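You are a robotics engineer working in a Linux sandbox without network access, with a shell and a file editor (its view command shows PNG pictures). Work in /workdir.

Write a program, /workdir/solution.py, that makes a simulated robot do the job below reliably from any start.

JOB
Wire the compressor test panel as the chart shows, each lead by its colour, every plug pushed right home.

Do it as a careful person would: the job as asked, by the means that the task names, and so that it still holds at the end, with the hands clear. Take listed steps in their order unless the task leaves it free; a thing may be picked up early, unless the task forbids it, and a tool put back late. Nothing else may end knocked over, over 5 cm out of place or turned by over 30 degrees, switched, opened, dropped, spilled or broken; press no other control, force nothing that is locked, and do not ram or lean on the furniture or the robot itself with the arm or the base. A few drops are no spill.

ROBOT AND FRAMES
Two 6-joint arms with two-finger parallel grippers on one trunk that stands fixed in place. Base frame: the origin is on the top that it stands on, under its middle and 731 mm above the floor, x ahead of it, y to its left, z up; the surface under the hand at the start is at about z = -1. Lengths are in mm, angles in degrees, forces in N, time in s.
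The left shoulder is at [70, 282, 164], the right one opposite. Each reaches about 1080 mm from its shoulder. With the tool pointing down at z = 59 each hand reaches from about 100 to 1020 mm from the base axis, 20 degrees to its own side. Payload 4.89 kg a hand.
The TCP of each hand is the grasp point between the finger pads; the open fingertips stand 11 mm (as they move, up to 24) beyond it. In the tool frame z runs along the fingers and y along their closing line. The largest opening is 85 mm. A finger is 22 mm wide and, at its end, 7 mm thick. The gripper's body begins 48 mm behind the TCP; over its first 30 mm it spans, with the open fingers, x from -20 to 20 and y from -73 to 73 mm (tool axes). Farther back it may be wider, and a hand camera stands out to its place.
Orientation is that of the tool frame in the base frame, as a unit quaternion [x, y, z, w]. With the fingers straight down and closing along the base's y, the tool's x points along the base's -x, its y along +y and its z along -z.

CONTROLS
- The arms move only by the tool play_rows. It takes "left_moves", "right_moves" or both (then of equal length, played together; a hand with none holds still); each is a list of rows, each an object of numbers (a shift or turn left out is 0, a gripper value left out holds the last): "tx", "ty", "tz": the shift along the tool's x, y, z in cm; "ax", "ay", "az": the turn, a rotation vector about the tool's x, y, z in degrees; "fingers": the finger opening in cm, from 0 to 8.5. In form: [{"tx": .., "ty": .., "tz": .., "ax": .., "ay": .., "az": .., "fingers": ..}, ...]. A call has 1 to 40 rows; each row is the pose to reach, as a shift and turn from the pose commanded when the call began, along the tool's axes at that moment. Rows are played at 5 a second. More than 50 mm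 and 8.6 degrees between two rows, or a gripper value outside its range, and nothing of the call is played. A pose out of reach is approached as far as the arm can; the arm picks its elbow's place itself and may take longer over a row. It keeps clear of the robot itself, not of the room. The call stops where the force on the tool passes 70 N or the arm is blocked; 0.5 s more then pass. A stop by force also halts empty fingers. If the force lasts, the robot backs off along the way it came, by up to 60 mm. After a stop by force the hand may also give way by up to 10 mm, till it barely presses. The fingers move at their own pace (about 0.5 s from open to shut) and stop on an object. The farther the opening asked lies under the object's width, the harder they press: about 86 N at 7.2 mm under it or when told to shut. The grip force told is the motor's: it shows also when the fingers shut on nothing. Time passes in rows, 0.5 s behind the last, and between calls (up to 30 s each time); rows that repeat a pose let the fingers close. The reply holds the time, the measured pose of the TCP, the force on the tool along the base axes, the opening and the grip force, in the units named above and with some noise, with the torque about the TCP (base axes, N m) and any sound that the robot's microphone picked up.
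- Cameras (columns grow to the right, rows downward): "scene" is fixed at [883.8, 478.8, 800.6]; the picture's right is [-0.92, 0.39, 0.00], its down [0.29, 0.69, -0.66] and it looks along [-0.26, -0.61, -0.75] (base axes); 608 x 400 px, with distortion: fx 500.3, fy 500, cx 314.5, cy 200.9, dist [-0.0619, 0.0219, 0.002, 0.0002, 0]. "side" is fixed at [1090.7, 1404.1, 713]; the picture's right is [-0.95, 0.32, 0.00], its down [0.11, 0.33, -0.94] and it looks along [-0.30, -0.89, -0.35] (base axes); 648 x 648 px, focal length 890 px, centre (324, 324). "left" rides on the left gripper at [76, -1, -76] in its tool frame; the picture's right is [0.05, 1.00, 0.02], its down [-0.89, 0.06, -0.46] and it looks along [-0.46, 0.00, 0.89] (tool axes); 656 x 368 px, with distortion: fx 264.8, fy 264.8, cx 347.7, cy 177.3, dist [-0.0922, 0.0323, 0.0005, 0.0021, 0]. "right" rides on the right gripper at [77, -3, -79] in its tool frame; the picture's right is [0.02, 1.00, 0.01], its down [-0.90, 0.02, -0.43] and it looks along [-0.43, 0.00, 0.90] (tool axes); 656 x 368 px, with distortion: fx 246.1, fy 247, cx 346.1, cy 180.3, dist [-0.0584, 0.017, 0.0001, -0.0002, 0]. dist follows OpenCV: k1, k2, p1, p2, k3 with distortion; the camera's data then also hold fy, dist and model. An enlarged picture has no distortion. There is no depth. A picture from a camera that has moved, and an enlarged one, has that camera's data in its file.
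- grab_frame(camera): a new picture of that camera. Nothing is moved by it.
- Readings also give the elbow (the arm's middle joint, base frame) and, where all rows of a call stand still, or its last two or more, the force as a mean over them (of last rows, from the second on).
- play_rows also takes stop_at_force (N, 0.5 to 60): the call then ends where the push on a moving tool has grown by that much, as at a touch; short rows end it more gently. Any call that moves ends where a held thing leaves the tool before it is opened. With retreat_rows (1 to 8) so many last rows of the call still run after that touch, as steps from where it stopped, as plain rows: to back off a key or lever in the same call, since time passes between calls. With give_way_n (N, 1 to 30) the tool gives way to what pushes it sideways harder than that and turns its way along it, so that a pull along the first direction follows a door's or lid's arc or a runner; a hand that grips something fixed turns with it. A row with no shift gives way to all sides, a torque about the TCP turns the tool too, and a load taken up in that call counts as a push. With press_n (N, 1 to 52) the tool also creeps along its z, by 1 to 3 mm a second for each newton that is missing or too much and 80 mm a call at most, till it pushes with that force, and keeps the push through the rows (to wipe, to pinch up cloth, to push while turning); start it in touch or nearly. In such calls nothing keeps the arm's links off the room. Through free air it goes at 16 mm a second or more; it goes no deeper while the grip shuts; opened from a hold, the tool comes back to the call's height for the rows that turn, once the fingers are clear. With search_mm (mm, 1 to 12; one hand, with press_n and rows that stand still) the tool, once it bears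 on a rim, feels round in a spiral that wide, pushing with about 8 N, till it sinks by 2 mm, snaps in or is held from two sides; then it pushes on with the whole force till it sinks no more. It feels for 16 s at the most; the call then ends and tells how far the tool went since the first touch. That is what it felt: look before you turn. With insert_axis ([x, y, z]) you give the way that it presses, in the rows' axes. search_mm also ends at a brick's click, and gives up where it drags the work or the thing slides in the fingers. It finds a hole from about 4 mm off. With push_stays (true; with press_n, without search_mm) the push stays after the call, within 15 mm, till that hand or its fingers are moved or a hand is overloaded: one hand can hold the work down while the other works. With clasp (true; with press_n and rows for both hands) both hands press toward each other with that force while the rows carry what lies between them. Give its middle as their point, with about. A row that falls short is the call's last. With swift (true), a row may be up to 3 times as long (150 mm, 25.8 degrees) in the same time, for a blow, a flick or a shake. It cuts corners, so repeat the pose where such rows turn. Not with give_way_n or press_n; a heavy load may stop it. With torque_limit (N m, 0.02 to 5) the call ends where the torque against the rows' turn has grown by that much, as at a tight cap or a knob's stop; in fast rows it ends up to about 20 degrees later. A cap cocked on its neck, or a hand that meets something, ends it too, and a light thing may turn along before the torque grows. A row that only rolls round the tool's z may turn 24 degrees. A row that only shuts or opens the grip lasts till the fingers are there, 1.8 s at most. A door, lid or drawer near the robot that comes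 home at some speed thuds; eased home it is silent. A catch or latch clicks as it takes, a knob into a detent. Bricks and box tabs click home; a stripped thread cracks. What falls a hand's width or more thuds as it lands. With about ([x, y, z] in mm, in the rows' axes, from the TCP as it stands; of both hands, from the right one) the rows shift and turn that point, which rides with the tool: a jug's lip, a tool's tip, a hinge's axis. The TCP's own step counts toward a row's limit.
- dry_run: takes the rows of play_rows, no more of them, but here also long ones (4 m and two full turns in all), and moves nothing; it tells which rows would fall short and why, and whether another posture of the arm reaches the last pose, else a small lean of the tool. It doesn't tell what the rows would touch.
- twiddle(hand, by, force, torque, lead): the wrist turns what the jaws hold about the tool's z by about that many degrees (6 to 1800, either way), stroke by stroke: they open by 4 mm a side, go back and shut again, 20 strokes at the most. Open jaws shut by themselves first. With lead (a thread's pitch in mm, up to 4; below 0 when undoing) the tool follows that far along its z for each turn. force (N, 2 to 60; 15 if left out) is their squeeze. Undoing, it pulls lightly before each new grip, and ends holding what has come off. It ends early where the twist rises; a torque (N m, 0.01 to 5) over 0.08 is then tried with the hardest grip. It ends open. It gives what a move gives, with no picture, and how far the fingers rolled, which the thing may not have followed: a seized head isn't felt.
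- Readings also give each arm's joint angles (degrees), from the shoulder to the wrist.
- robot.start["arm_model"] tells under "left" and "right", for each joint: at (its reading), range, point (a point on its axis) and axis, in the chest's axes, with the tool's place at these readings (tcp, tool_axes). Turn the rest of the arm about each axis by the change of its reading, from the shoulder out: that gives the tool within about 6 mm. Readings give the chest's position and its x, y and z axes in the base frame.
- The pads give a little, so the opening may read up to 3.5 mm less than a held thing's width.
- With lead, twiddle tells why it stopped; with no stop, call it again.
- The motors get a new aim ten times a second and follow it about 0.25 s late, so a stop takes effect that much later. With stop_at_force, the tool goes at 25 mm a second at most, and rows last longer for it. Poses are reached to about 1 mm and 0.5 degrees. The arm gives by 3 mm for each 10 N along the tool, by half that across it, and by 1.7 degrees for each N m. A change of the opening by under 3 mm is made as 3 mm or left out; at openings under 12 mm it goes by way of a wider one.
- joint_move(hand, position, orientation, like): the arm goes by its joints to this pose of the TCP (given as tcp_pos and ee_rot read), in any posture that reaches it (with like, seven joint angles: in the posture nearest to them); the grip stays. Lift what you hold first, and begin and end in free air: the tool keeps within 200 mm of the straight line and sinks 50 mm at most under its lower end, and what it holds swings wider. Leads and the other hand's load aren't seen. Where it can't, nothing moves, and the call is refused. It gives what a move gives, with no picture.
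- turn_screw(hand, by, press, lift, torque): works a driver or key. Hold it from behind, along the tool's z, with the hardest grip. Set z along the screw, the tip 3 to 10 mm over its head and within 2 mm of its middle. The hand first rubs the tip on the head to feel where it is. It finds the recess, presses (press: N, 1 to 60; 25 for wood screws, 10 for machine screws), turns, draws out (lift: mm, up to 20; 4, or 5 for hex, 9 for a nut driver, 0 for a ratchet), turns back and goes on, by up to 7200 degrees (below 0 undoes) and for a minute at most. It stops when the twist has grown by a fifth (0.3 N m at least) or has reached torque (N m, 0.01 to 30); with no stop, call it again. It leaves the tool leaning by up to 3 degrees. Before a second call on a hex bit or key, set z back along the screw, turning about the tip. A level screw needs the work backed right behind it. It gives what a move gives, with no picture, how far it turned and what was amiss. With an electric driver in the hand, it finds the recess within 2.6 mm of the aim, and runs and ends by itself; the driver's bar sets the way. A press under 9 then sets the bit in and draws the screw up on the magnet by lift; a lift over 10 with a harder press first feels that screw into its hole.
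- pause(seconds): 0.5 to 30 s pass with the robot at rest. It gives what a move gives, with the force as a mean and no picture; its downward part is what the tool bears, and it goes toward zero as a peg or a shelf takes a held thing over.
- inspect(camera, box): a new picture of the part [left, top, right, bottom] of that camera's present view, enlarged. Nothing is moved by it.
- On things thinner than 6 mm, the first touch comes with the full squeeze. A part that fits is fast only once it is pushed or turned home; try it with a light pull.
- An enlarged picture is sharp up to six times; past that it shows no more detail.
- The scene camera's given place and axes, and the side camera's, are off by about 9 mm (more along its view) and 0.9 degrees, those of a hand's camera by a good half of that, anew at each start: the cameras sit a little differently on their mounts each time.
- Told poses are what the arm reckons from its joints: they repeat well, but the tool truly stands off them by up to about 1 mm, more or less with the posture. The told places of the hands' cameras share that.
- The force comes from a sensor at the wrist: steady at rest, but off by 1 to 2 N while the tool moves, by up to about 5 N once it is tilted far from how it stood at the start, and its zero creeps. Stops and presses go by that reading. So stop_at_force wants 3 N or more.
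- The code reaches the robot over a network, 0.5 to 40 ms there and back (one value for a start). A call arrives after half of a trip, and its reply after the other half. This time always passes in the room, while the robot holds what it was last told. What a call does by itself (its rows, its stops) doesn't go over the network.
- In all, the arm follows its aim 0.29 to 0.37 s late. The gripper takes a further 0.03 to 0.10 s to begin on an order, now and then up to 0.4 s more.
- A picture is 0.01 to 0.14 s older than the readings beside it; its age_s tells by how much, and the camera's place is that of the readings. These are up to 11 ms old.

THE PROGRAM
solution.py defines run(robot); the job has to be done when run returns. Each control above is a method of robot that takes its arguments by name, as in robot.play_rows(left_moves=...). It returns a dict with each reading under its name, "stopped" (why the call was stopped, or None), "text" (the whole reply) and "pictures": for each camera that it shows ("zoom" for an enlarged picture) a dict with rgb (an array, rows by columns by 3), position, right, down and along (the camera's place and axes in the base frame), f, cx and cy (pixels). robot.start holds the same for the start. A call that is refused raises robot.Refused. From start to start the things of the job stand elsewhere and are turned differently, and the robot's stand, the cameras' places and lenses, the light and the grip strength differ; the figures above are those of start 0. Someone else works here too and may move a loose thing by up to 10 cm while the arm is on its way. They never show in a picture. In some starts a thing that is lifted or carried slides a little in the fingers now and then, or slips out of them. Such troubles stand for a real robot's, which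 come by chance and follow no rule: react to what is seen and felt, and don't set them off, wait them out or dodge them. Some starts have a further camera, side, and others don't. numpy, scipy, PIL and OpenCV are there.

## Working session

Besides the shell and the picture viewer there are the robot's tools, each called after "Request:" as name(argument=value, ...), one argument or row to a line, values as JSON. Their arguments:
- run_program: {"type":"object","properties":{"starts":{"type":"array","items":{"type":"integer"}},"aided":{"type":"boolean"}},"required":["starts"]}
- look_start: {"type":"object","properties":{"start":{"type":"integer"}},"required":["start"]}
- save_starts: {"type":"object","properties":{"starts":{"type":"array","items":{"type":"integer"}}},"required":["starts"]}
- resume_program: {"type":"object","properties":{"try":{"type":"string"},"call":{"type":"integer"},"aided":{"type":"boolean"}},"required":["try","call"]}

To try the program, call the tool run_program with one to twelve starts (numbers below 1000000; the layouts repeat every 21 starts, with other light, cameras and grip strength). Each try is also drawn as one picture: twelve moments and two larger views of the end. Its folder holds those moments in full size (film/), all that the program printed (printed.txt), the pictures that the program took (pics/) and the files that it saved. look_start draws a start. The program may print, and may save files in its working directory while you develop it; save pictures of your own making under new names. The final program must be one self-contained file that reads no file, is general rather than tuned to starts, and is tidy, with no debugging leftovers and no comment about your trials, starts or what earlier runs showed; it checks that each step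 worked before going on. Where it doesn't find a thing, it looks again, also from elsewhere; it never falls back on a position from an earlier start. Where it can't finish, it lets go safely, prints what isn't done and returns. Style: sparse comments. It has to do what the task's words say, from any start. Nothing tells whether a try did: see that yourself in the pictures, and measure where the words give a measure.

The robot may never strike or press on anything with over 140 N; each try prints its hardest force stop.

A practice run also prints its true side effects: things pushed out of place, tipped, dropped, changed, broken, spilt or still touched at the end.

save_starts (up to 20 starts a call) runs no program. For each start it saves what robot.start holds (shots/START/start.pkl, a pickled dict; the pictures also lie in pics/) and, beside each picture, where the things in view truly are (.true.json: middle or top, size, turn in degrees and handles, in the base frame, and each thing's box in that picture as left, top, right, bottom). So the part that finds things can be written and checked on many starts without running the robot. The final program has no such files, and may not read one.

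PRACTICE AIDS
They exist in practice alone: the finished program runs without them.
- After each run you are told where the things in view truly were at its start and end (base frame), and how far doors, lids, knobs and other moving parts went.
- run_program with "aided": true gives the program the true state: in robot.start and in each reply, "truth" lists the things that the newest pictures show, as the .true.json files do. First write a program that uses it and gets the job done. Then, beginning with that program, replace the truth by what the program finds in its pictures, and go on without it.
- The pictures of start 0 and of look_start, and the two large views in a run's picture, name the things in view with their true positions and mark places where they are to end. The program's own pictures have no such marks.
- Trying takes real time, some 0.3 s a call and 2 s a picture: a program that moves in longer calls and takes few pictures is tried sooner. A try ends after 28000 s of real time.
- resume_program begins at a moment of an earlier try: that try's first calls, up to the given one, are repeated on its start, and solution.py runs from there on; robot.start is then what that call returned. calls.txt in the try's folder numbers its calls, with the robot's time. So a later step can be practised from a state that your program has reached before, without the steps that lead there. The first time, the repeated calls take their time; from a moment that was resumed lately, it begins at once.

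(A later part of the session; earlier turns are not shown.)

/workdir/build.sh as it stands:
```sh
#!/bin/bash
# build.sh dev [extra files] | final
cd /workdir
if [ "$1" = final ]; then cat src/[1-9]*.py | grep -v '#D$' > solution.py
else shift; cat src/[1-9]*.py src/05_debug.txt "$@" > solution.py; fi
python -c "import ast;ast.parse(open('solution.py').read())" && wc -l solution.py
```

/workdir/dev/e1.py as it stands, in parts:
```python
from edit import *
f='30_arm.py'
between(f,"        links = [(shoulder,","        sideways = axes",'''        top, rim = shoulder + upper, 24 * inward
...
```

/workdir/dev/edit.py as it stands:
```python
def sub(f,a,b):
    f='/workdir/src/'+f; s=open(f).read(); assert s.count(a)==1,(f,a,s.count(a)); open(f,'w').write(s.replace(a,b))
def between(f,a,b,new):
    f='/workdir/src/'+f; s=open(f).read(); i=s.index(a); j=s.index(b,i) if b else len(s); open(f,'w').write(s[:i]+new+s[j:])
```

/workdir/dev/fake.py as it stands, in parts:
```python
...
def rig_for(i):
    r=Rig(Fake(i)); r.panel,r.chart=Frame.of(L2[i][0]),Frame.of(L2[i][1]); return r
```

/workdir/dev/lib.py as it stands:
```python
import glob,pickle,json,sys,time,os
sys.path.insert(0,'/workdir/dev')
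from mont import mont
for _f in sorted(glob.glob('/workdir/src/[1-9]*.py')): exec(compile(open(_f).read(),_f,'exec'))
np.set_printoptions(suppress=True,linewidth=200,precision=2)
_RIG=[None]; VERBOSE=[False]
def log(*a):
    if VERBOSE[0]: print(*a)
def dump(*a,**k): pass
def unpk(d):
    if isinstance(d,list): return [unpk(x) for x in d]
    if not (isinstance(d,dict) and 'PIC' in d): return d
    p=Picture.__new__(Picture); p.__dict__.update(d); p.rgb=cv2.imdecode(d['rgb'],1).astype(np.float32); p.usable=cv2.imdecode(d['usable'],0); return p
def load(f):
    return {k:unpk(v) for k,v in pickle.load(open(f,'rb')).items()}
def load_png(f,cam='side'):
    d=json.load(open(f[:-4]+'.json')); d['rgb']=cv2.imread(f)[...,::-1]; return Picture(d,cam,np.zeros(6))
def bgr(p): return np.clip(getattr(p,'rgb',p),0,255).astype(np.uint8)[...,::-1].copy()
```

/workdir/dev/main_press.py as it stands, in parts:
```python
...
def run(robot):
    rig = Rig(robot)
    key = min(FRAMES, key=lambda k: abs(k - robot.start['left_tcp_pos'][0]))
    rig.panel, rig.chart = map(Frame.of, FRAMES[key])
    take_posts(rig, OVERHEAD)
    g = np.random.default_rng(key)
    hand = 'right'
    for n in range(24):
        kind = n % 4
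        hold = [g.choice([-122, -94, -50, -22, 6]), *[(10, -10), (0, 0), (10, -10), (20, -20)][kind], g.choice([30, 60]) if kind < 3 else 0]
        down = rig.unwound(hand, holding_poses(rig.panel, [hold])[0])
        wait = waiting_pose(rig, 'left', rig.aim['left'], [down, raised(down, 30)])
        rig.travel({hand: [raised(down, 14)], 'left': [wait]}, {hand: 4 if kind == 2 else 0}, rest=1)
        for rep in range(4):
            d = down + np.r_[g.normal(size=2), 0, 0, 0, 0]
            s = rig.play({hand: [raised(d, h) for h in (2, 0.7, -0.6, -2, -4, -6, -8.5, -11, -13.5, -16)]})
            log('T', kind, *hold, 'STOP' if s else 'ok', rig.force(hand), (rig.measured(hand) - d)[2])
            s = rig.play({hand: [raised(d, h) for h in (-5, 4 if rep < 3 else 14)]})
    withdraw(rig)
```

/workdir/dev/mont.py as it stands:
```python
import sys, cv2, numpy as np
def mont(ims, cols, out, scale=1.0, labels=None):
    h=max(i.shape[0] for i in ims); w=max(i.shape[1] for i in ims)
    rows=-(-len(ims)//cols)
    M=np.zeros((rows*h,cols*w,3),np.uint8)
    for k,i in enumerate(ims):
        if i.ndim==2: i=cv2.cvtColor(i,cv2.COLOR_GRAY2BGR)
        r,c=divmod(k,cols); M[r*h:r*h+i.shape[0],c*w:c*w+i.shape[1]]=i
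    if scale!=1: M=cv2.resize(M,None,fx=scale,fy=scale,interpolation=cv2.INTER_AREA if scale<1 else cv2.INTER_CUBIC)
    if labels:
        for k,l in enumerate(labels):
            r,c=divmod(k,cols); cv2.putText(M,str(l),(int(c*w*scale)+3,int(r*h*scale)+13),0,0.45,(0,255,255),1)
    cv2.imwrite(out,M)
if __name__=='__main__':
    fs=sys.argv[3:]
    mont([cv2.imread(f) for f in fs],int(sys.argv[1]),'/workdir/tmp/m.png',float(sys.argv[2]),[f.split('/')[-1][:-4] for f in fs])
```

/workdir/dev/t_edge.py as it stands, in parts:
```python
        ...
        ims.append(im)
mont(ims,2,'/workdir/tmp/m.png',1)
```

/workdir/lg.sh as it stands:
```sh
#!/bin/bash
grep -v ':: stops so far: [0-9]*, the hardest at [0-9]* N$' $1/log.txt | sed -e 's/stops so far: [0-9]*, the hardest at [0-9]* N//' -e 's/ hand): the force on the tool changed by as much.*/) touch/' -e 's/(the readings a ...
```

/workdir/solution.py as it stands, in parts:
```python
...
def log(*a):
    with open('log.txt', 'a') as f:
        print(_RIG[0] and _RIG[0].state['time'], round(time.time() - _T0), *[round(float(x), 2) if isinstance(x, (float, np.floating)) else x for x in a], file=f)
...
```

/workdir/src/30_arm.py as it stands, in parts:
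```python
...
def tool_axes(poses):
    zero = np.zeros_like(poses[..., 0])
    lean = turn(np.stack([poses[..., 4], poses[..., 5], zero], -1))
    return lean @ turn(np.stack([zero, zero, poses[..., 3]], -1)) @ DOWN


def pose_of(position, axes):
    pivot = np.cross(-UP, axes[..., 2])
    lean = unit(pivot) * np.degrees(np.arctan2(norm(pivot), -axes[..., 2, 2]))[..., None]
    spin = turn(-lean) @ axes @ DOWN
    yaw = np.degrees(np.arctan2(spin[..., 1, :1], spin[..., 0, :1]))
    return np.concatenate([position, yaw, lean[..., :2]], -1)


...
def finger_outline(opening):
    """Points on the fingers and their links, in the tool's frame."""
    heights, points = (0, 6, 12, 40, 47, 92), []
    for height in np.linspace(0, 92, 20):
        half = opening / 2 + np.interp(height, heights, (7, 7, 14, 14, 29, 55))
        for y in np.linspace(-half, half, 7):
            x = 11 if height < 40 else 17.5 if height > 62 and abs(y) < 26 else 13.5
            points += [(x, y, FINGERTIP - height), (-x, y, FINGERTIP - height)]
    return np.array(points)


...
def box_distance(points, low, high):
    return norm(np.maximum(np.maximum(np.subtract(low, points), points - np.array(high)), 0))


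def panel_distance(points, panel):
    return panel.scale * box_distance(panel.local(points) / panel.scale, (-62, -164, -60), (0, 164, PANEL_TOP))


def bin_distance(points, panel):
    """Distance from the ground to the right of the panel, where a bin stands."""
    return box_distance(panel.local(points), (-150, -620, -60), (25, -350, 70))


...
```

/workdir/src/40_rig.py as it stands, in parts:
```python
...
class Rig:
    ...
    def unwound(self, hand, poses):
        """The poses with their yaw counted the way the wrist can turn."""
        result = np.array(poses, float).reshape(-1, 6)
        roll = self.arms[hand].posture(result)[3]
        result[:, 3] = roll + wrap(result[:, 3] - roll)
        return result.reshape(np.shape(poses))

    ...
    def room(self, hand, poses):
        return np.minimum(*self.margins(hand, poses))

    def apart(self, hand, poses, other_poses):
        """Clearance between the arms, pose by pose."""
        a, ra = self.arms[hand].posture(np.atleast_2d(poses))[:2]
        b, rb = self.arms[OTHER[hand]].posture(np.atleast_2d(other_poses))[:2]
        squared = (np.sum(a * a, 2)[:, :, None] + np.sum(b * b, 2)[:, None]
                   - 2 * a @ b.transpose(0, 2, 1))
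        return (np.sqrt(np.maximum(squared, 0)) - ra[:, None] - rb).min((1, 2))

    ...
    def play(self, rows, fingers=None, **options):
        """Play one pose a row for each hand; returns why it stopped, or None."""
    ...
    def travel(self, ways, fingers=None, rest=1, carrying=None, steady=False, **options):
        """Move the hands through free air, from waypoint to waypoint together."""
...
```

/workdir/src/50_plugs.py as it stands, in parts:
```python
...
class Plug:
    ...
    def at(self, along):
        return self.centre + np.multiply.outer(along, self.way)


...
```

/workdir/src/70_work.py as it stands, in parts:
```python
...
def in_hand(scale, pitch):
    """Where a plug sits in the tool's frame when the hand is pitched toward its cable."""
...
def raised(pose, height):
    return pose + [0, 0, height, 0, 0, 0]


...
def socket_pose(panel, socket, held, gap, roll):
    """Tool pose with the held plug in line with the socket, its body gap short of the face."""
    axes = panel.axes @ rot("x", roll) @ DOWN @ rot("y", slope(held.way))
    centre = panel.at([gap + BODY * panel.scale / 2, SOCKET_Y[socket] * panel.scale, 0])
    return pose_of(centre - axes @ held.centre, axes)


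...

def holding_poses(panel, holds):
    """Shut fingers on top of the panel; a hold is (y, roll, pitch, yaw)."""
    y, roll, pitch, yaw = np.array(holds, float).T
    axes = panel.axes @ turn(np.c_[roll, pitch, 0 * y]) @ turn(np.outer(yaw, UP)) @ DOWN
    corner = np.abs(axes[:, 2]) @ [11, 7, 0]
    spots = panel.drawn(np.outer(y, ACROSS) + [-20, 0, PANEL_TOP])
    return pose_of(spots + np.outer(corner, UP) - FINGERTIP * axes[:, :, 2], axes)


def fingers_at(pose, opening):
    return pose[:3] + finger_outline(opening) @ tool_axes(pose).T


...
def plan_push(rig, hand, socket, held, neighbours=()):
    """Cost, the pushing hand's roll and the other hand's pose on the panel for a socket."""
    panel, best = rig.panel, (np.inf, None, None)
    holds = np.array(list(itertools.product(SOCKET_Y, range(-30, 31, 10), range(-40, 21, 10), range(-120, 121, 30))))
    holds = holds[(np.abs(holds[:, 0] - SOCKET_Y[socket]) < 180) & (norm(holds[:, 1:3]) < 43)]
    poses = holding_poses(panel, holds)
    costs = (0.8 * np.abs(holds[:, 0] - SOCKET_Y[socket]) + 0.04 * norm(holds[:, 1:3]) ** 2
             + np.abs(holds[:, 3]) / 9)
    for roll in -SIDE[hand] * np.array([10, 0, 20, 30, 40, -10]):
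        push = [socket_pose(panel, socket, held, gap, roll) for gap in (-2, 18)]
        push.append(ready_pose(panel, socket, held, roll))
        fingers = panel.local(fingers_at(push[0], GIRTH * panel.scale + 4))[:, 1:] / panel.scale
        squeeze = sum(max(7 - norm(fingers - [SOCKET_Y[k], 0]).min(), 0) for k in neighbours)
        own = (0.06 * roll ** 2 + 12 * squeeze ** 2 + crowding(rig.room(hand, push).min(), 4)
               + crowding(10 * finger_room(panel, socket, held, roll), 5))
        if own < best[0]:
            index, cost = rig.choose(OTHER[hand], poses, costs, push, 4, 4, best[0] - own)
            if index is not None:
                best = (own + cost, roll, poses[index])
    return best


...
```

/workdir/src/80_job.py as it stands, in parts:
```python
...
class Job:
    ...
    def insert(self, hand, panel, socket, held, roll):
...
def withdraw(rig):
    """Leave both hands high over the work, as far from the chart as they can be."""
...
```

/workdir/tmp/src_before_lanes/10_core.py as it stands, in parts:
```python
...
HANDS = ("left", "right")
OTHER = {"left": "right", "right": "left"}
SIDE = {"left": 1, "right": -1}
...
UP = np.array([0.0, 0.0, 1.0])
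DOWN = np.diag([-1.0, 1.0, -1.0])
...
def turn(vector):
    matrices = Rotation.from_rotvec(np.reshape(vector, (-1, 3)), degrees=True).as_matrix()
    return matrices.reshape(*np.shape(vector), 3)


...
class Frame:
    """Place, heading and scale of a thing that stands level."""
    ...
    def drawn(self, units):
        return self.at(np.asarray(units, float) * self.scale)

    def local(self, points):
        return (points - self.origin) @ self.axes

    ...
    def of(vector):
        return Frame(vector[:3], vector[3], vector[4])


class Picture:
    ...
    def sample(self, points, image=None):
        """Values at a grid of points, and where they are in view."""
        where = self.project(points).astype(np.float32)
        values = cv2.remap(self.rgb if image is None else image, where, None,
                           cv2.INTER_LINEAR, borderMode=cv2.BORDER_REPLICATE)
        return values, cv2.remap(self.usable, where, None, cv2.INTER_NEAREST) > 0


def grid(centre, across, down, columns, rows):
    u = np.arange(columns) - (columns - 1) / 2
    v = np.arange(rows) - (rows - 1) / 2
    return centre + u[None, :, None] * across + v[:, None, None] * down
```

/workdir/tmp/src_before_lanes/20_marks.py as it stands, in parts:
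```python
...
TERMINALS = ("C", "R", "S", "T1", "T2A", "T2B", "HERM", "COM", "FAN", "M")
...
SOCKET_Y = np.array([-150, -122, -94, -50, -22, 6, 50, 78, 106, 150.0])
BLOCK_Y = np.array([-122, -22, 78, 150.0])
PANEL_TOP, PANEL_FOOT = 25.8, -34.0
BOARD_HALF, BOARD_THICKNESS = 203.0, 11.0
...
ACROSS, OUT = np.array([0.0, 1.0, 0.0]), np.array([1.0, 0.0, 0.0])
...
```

```bash
cd /workdir && python - <<'EOF'
s=open('dev/main_press.py').read()
s=s[:s.index("    hand = 'right'")]+'''    kinds = [(14, 75), (14, 45), (20, 30), (28, 45), (20, 90), (20, 0), (20, 60), (0, 0)]
    for n in range(16):
        down, kind = {}, {}
        for hand in HANDS:
            kind[hand] = L, phi = kinds[(n + 3 * (hand == 'left')) % 8]
            a = np.radians(-45)
            m = -SIDE[hand]
            hold = [g.choice([-122, -94, -50]) if hand == 'right' else g.choice([78, 106, 150]), m * L * np.cos(a), L * np.sin(a), m * (-45 + phi)]
            down[hand] = rig.unwound(hand, holding_poses(rig.panel, [hold])[0])
        rig.travel({h: [raised(down[h], 14)] for h in HANDS}, rest=0)
        for rep in range(3):
            rows = {}
            for h in HANDS:
                z = -12 + 11 * np.cos(np.arange(36) * g.uniform(0.25, 0.4))
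                j = g.normal(size=(36, 2)) * (-z[:, None] / 25)
                rows[h] = [raised(down[h], 2)] + [down[h] + np.r_[a, b, 0, 0, 0] for a, b in zip(j, z)] + [raised(down[h], -3), raised(down[h], 4 if rep < 2 else 14)]
            s = rig.play(rows)
            if s:
                h = 'left' if 'left' in str(s) + rig.state['text'].split('stopped')[-1][:40] else 'right'
                log('STOP', kind[h], h, s)
                rig.play({h: [raised(down[h], 0), raised(down[h], 14)] for h in HANDS})
    withdraw(rig)
'''
open('dev/main_press.py','w').write(s)
EOF
./build.sh dev dev/main_press.py
```

```text
1964 solution.py
```

Request:
run_program(
  starts=[0,2,3],
  aided=true,
)

```text
start 0: the program ran to its end; ended at 365 s after 90 calls; force stops 25, the hardest at 142 N; side effects: none; picture: runs/023_start0/film.png
truly, at the start (base frame, mm): black test lead middle [604.0, 94.0, 13.0]; black bullet plug middle [508.0, 70.0, 17.0], turned 101.0 degrees; black bullet plug middle [508.0, 110.0, 17.0], turned 100.0 degrees; red test lead middle [637.0, -160.0, 15.0]; red bullet plug middle [587.0, -170.0, 18.0], turned 67.0 degrees; red bullet plug middle [526.0, -198.0, 17.0], turned 92.0 degrees; yellow test lead middle [611.0, 146.0, 13.0]; yellow bullet plug middle [510.0, 143.0, 17.0], turned 88.0 degrees; yellow bullet plug middle [524.0, 176.0, 17.0], turned 58.0 degrees; blue test lead middle [626.0, -131.0, 18.0]; blue bullet plug middle [543.0, -175.0, 18.0], turned 71.0 degrees; blue bullet plug middle [527.0, -125.0, 16.0], turned 113.0 degrees; white test lead middle [614.0, -80.0, 16.0]; white bullet plug middle [514.0, -33.0, 16.0], turned 57.0 degrees; white bullet plug middle [564.0, -7.0, 16.0], turned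 53.0 degrees; wiring job board middle [554.0, -7.0, 5.0], turned 93.0 degrees
truly, at the end (base frame, mm): black test lead middle [608.0, 87.0, 13.0]; black bullet plug middle [511.0, 69.0, 17.0], turned 87.0 degrees; black bullet plug middle [512.0, 111.0, 17.0], turned 90.0 degrees; red test lead middle [640.0, -164.0, 14.0]; red bullet plug middle [589.0, -170.0, 20.0], turned 62.0 degrees; red bullet plug middle [531.0, -205.0, 17.0], turned 103.0 degrees; yellow test lead middle [616.0, 144.0, 13.0]; yellow bullet plug middle [517.0, 143.0, 17.0], turned 85.0 degrees; yellow bullet plug middle [525.0, 177.0, 17.0], turned 63.0 degrees; blue test lead middle [635.0, -136.0, 16.0]; blue bullet plug middle [556.0, -184.0, 18.0], turned 79.0 degrees; blue bullet plug middle [529.0, -125.0, 17.0], turned 99.0 degrees; white test lead middle [616.0, -87.0, 16.0]; white bullet plug middle [527.0, -37.0, 17.0], turned 49.0 degrees; white bullet plug middle [565.0, -1.0, 17.0], turned 44.0 degrees; compressor test panel middle [448.0, -11.0, 46.0], turned 93.0 degrees

start 2: the program ran to its end; ended at 413 s after 78 calls; force stops 12, the hardest at 85 N; side effects: none; picture: runs/023_start2/film.png
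truly, at the start (base frame, mm): black test lead middle [654.0, 137.0, 9.0]; black bullet plug middle [578.0, 89.0, 12.0], turned 122.0 degrees; black bullet plug middle [548.0, 135.0, 12.0], turned 108.0 degrees; red test lead middle [625.0, -141.0, 9.0]; red bullet plug middle [524.0, -188.0, 12.0], turned 113.0 degrees; red bullet plug middle [538.0, -124.0, 12.0], turned 92.0 degrees; yellow test lead middle [629.0, 242.0, 7.0]; yellow bullet plug middle [549.0, 174.0, 12.0], turned 102.0 degrees; yellow bullet plug middle [544.0, 219.0, 12.0], turned 134.0 degrees; blue test lead middle [604.0, -47.0, 9.0]; blue bullet plug middle [511.0, -123.0, 12.0], turned 149.0 degrees; blue bullet plug middle [568.0, -84.0, 12.0], turned 137.0 degrees; white test lead middle [634.0, 30.0, 9.0]; white bullet plug middle [519.0, 14.0, 12.0], turned 101.0 degrees; white bullet plug middle [563.0, 51.0, 12.0], turned 90.0 degrees; compressor test panel middle [435.0, 5.0, 40.0], turned 95.0 degrees
truly, at the end (base frame, mm): black test lead middle [656.0, 152.0, 9.0]; black bullet plug middle [582.0, 89.0, 12.0], turned 131.0 degrees; black bullet plug middle [557.0, 135.0, 12.0], turned 113.0 degrees; red test lead middle [631.0, -161.0, 9.0]; red bullet plug middle [531.0, -186.0, 12.0], turned 93.0 degrees; red bullet plug middle [539.0, -123.0, 12.0], turned 79.0 degrees; yellow test lead middle [639.0, 240.0, 8.0]; yellow bullet plug middle [560.0, 178.0, 12.0], turned 104.0 degrees; yellow bullet plug middle [545.0, 221.0, 12.0], turned 120.0 degrees; blue test lead middle [614.0, -51.0, 9.0]; blue bullet plug middle [518.0, -111.0, 12.0], turned 121.0 degrees; blue bullet plug middle [567.0, -97.0, 12.0], turned 136.0 degrees; white test lead middle [642.0, 28.0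, 9.0]; white bullet plug middle [533.0, 19.0, 12.0], turned 87.0 degrees; white bullet plug middle [562.0, 59.0, 12.0], turned 85.0 degrees; compressor test panel middle [443.0, 7.0, 40.0], turned 95.0 degrees

start 3: the program ran to its end; ended at 432 s after 70 calls; force stops 4, the hardest at 70 N; side effects: none; picture: runs/023_start3/film.png
truly, at the start (base frame, mm): black test lead middle [610.0, 108.0, 9.0]; black bullet plug middle [551.0, 68.0, 13.0], turned 97.0 degrees; black bullet plug middle [482.0, 123.0, 13.0], turned 88.0 degrees; red test lead middle [637.0, -209.0, 9.0]; red bullet plug middle [593.0, -166.0, 13.0], turned 29.0 degrees; red bullet plug middle [533.0, -212.0, 13.0], turned 49.0 degrees; yellow test lead middle [566.0, 242.0, 6.0]; yellow bullet plug middle [521.0, 166.0, 13.0], turned 118.0 degrees; yellow bullet plug middle [490.0, 171.0, 13.0], turned 155.0 degrees; blue test lead middle [617.0, -25.0, 10.0]; blue bullet plug middle [589.0, -107.0, 13.0], turned 136.0 degrees; blue bullet plug middle [545.0, -111.0, 13.0], turned 152.0 degrees; white test lead middle [592.0, -15.0, 9.0]; white bullet plug middle [502.0, -46.0, 13.0], turned 55.0 degrees; white bullet plug middle [501.0, -1.0, 13.0], turned 119.0 degrees; blue shirt middle [440.0, -507.0, 42.0], its own corners (two of the hem, then the upper outer ends) [[414.0, -417.0, 1.0], [461.0, -514.0, -1.0], [298.0, -453.0, 10.0], [486.0, -428.0, -1.0]], the middle of its top edge [430.0, -622.0, 3.0], 12% lying open
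truly, at the end (base frame, mm): black test lead middle [611.0, 145.0, 9.0]; black bullet plug middle [559.0, 65.0, 13.0], turned 132.0 degrees; black bullet plug middle [501.0, 120.0, 13.0], turned 111.0 degrees; red test lead middle [656.0, -231.0, 8.0]; red bullet plug middle [606.0, -171.0, 13.0], turned 28.0 degrees; red bullet plug middle [554.0, -210.0, 13.0], turned 62.0 degrees; yellow test lead middle [571.0, 250.0, 5.0]; yellow bullet plug middle [534.0, 163.0, 13.0], turned 140.0 degrees; yellow bullet plug middle [503.0, 171.0, 13.0], turned 150.0 degrees; blue test lead middle [635.0, -24.0, 10.0]; blue bullet plug middle [605.0, -114.0, 13.0], turned 144.0 degrees; blue bullet plug middle [567.0, -104.0, 13.0], turned 149.0 degrees; white test lead middle [613.0, -20.0, 10.0]; white bullet plug middle [519.0, -40.0, 13.0], turned 69.0 degrees; white bullet plug middle [512.0, 4.0, 13.0], turned 90.0 degrees; compressor test panel middle [451.0, -33.0, 44.0], turned 102.0 degrees
```

```bash
cd /workdir && for s in 0 2 3; do ./lg.sh runs/023_start$s 130 | grep -e STOP -e '::' | sed 's/the force on the tool passed its limit//' | cut -c1-70 | paste - -; done
```

```text
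33.8 :: stopped in row 7 (right hand):  at 70 N 	33.8 STOP (14, 45) right stopped in row 7 (right hand):  at 70 N 
45.0 :: stopped in row 6 (right hand):  at 70 N 	45.0 STOP (14, 45) right stopped in row 6 (right hand):  at 70 N 
55.6 :: stopped in row 28 (right hand):  at 70 N 	55.6 STOP (20, 30) right stopped in row 28 (right hand):  at 70 N 
58.5 :: stopped in row 7 (left hand):  at 70 N 	58.5 STOP (20, 0) left stopped in row 7 (left hand):  at 70 N 
64.5 :: stopped in row 22 (left hand):  at 128 N 	64.5 STOP (20, 0) left stopped in row 22 (left hand):  at 128 N 
86.8 :: stopped in row 7 (right hand):  at 70 N 	86.8 STOP (28, 45) right stopped in row 7 (right hand):  at 70 N 
105.3 :: stopped in row 29 (right hand):  at 70 N 	105.3 STOP (20, 90) right stopped in row 29 (right hand):  at 70 N 
112.5 :: stopped in row 29 (right hand):  at 70 N 	112.5 STOP (20, 90) right stopped in row 29 (right hand):  at 70 N 
121.8 :: stopped in row 22 (left hand):  at 142 N 	121.8 STOP (14, 75) left stopped in row 22 (left hand):  at 142 N 
133.1 :: stopped in row 7 (right hand):  at 70 N 	133.1 STOP (20, 0) right stopped in row 7 (right hand):  at 70 N 
138.3 :: stopped in row 7 (left hand):  at 70 N 	138.3 STOP (14, 45) left stopped in row 7 (left hand):  at 70 N 
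153.2 :: stopped in row 24 (right hand):  at 82 N 	153.2 STOP (20, 60) right stopped in row 24 (right hand):  at 82 N 
158.6 :: stopped in row 7 (left hand):  at 70 N 	158.6 STOP (20, 30) left stopped in row 7 (left hand):  at 70 N 
212.2 :: stopped in row 22 (right hand):  at 70 N 	212.2 STOP (14, 45) right stopped in row 22 (right hand):  at 70 N 
227.5 :: stopped in row 26 (right hand):  at 76 N 	227.5 STOP (14, 45) right stopped in row 26 (right hand):  at 76 N 
228.2 :: stopped in row 1 (right hand):  at 72 N 	260.9 :: stopped in row 7 (left hand):  at 70 N 
260.9 STOP (20, 60) left stopped in row 7 (left hand):  at 70 N 	283.2 :: stopped in row 6 (right hand):  at 70 N 
283.2 STOP (20, 90) right stopped in row 6 (right hand):  at 70 N 	306.3 :: stopped in row 7 (left hand):  at 70 N 
306.3 STOP (14, 75) left stopped in row 7 (left hand):  at 70 N 	309.1 :: stopped in row 7 (left hand):  at 70 N 
309.1 STOP (14, 75) left stopped in row 7 (left hand):  at 70 N 	315.8 :: stopped in row 25 (right hand):  at 79 N 
315.8 STOP (20, 0) right stopped in row 25 (right hand):  at 79 N 	326.0 :: stopped in row 31 (left hand):  at 88 N 
326.0 STOP (14, 45) left stopped in row 31 (left hand):  at 88 N 	352.2 :: stopped in row 25 (right hand):  at 70 N 
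352.2 STOP (0, 0) right stopped in row 25 (right hand):  at 70 N 	358.9 :: stopped in row 26 (left hand):  at 70 N 
358.9 STOP (20, 30) left stopped in row 26 (left hand):  at 70 N 	361.8 :: stopped in row 7 (left hand):  at 70 N 
361.8 STOP (20, 30) left stopped in row 7 (left hand):  at 70 N 	
37.7 :: stopped in row 28 (right hand):  at 76 N 	37.7 STOP (14, 45) right stopped in row 28 (right hand):  at 76 N 
61.5 :: stopped in row 7 (left hand):  at 70 N 	61.5 STOP (20, 0) left stopped in row 7 (left hand):  at 70 N 
111.9 :: stopped in row 6 (left hand):  at 70 N 	111.9 STOP (0, 0) left stopped in row 6 (left hand):  at 70 N 
166.9 :: stopped in row 24 (right hand):  at 85 N 	166.9 STOP (20, 60) right stopped in row 24 (right hand):  at 85 N 
201.5 :: stopped in row 24 (left hand):  at 70 N 	201.5 STOP (20, 30) left stopped in row 24 (left hand):  at 70 N 
230.8 :: stopped in row 39 (left hand):  at 74 N 	230.8 STOP (28, 45) left stopped in row 39 (left hand):  at 74 N 
281.9 :: stopped in row 7 (left hand):  at 70 N 	281.9 STOP (20, 0) left stopped in row 7 (left hand):  at 70 N 
304.1 :: stopped in row 6 (left hand):  at 70 N 	304.1 STOP (20, 60) left stopped in row 6 (left hand):  at 70 N 
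309.7 :: stopped in row 20 (left hand):  at 70 N 	309.7 STOP (20, 60) left stopped in row 20 (left hand):  at 70 N 
356.3 :: stopped in row 24 (right hand):  at 70 N 	356.3 STOP (20, 0) right stopped in row 24 (right hand):  at 70 N 
359.1 :: stopped in row 6 (right hand):  at 70 N 	359.1 STOP (20, 0) right stopped in row 6 (right hand):  at 70 N 
409.8 :: stopped in row 6 (left hand):  at 70 N 	409.8 STOP (20, 30) left stopped in row 6 (left hand):  at 70 N 
79.0 :: stopped in row 6 (left hand):  at 70 N 	79.0 STOP (20, 0) left stopped in row 6 (left hand):  at 70 N 
167.8 :: stopped in row 4 (left hand):  at 70 N 	167.8 STOP (14, 45) left stopped in row 4 (left hand):  at 70 N 
226.6 :: stopped in row 6 (right hand):  at 70 N 	226.6 STOP (14, 75) right stopped in row 6 (right hand):  at 70 N 
400.6 :: stopped in row 24 (right hand):  at 70 N 	400.6 STOP (20, 60) right stopped in row 24 (right hand):  at 70 N 
```

```bash
cd /workdir; cd dev && cat > t_top.py <<'EOF'
from lib import *
ims=[]
for run in ('021_start0','021_start18'):
    d=load(f'/workdir/runs/{run}/d001_setup.pkl'); s=load(f'/workdir/runs/{run}/d002_survey.pkl'); P=Frame.of(s['panel']); fix={v.camera:v.fix for v in s['views']}
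    for idx in ((0,2),(4,6)):
        g=grid(P.drawn([-35,0,PANEL_TOP]),P.axes@ACROSS*P.scale/4,P.axes@OUT*P.scale/4,1500,360)
        out=np.zeros((360,1500,3),np.uint8)
        for i in idx:
            v=d['cal'][i]; v.fix=fix[v.camera]; im,seen=v.sample(g); out[seen]=bgr(im)[seen]
        for x in (-40,-50,-60,-70): cv2.line(out,(0,180+4*(x+35)),(1500,180+4*(x+35)),(0,0,255),1); cv2.putText(out,str(x),(0,178+4*(x+35)),0,.5,(0,0,255))
        ims.append(out)
mont(ims,1,'/workdir/tmp/m.png',1)
EOF
python t_top.py
```

```text
(no output)
```

View /workdir/tmp/m.png

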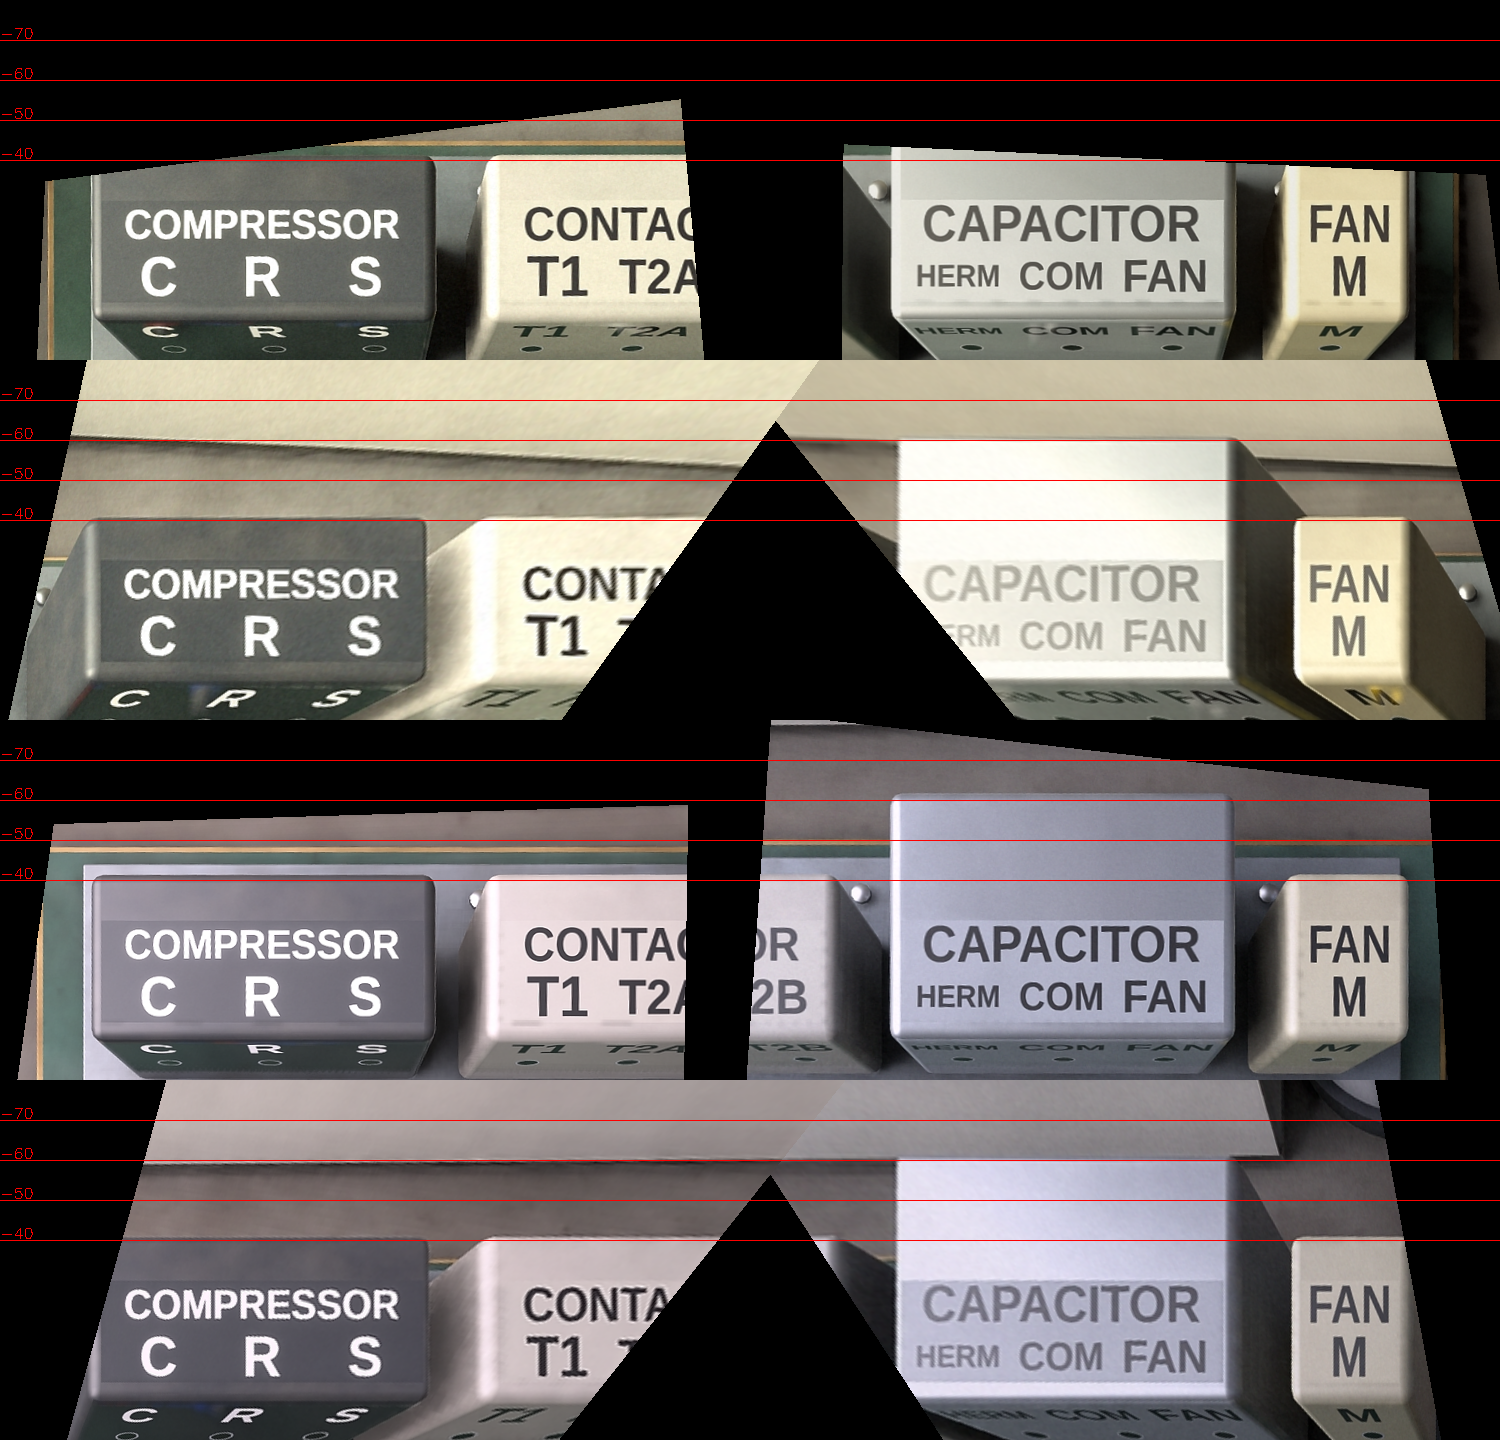

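```bash
cd /workdir && cp -r src tmp/src_tophold && python - <<'EOF'
import sys,pickle; sys.path.insert(0,'dev')
from edit import *
sub('20_marks.py',"PANEL_TOP, PANEL_FOOT","BLOCK_HALF, BLOCK_DEPTH = (43, 43, 43, 15), (42, 42, 62, 42)\nPANEL_TOP, PANEL_FOOT")
between('30_arm.py',"def panel_distance(","def bin_distance(",'''def panel_distance(points, panel):
    drawn = panel.local(points) / panel.scale
    return panel.scale * np.min([box_distance(drawn, (-depth, y - half, -60), (0, y + half, PANEL_TOP))
                                 for y, half, depth in zip(BLOCK_Y, BLOCK_HALF, BLOCK_DEPTH)], 0)


''')
between('70_work.py',"def holding_poses(","def fingers_at(",'''def backing_poses(panel, socket):
    """Poses with the shut fingertips against the panel's back behind the socket, and their costs."""
    roll, pitch, yaw, y = np.array(list(itertools.product(
        range(-40, 41, 10), range(-32, 1, 8), range(-120, 121, 30), SOCKET_Y[socket] + np.arange(-18, 19, 9)))).T
    axes = turn(np.c_[roll, pitch, 0 * y]) @ turn(np.outer(yaw, UP)) @ DOWN
    outline = finger_outline(0)
    tips, shanks = (outline[part] @ axes.transpose(0, 2, 1) for part in (outline[:, 2] > 9, outline[:, 2] < -4))
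    touching = tips[range(len(y)), tips[..., 0].argmax(1)]
    places = np.outer(y, ACROSS) * panel.scale - touching
    places[:, 1] += (touching - tips.mean(1))[:, 1] / 2
    block = np.abs(BLOCK_Y - SOCKET_Y[socket]).argmin()
    places += [-BLOCK_DEPTH[block] * panel.scale, 0, 3]
    fits = ((np.abs((places + touching)[:, 1] / panel.scale - BLOCK_Y[block]) < BLOCK_HALF[block] - 5)
            & (panel_distance(panel.at(places[:, None] + shanks), panel).min(1) > 1.5))
    costs = 0.1 * (y - SOCKET_Y[socket]) ** 2 + 0.03 * (roll ** 2 + pitch ** 2) + 40 * axes[:, 0, 1] ** 2
    return pose_of(panel.at(places), panel.axes @ axes)[fits], costs[fits]


''')
between('70_work.py',"    holds = np.array(list(itertools.product(SOCKET_Y","    for roll in -SIDE","    poses, costs = backing_poses(panel, socket)\n")
sub('30_arm.py',"for y in np.linspace(-half, half, 7):","for y in np.linspace(-half, half, 5):")
EOF
cat > dev/t_back.py <<'EOF'
from fake import *
for k in [int(a) for a in sys.argv[1].split(',')]:
    r=rig_for(k); P=r.panel; held=in_hand(P.scale,0); t=time.time(); out=[]
    for h in HANDS:
        c=[plan_push(r,h,sk,held) for sk in range(10)]
        out+=[h[0],*['%4.0f'%x[0] for x in c]]
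        if len(sys.argv)>2:
            for sk,x in enumerate(c):
                if x[1] is not None: print(h,TERMINALS[sk],x[1],P.local(x[2][:3]).round(),pose_of(x[2][:3],P.axes.T@tool_axes(x[2]))[3:].round(),r.room(OTHER[h],x[2]),r.apart(h,socket_pose(P,sk,held,0,x[1]),x[2]))
    print('%2d'%k,*out,int(time.time()-t),flush=True)
EOF
cd dev; (timeout 570 python t_back.py 0,1,2,3,4,5,6,7,8,9 > ../tmp/tab0.txt 2>&1 & timeout 570 python t_back.py 10,11,12,13,14,15,16,17,18,19 > ../tmp/tab1.txt 2>&1; wait); cat ../tmp/tab0.txt ../tmp/tab1.txt
```

```text
 0 l   92  114  117  143  134  134  128  168  162  156 r  126  123  151  142  150  241  221  212  110   92 4
 1 l  131  183  184  241  232  230  174  inf  280  246 r  188  181  140  178  177  246  inf  216   93  101 3
 2 l  122  115  124  158  137  143  163  207  209  228 r  148  162  189  201  188  263  180   95   96  106 4
 3 l   89  104  165  116  193  203  118  119  145  137 r  151  131  103  103  102  130   81   73   71  101 3
 4 l  129  136  134  130  138  135  120  146  152  175 r  398  333  288  250  262  290  210  156   88   92 4
 5 l  inf  347  334  270  301  283  169  inf  132  108 r  364  289  213  185  166  178  248  184   98   88 3
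 6 l  225  203  176  178  268  258  114   75   71   89 r  345  263  213  137  125  119  102   71   71   89 3
 7 l  108  102   97  126  148  163  147  222  207  177 r  136  132  124  124  132  196  125  123   96  107 4
 8 l  284  240  226  208  161  156  120  244  111  101 r  195  171  134  136  133  161  181  119   81   91 5
 9 l  152  145  138  150  149  131  108  203  245  199 r  394  321  292  248  224  259  183   93   85   88 3
10 l  123  112  121  112  113  117  108  205  226  192 r  124  124  131  136  147  213  170  183  117  102 5
11 l  260  228  248  266  222  252  271  223  248  221 r  288  243  206  174  138  234  162  146  113   92 4
12 l  381  313  197  240  208  185  163  162  158  155 r  inf  inf  inf  inf  inf  inf  315  364  203  165 3
13 l  337  265  265  278  220  205  253  192  180  170 r  inf  inf  inf  inf  inf  inf  371  342  223  129 3
14 l   91   99  112  110  123  121  111  128  134  292 r  118  119  119  119  119  177  122  109   99  124 4
15 l  399  281  202  248  233  217  204  203  219  202 r  inf  inf  inf  inf  inf  510  394  inf  268  172 2
16 l  134  137  124  133  140  153  160  265  269  221 r  149  155  153  154  164  251  200  194  103   94 4
17 l  100  100  100  109  184  220  234  258  276  241 r  159  149  194  188  168  244  235  253  221  138 5
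18 l  273  243  229  227  200  203  146  118   81   93 r  252  210  182  143  133  146  111   74   72   90 3
19 l  230  194  198  313  221  225  223  246  258  203 r  236  217  208  179  177  247  193  180  115   91 4
```

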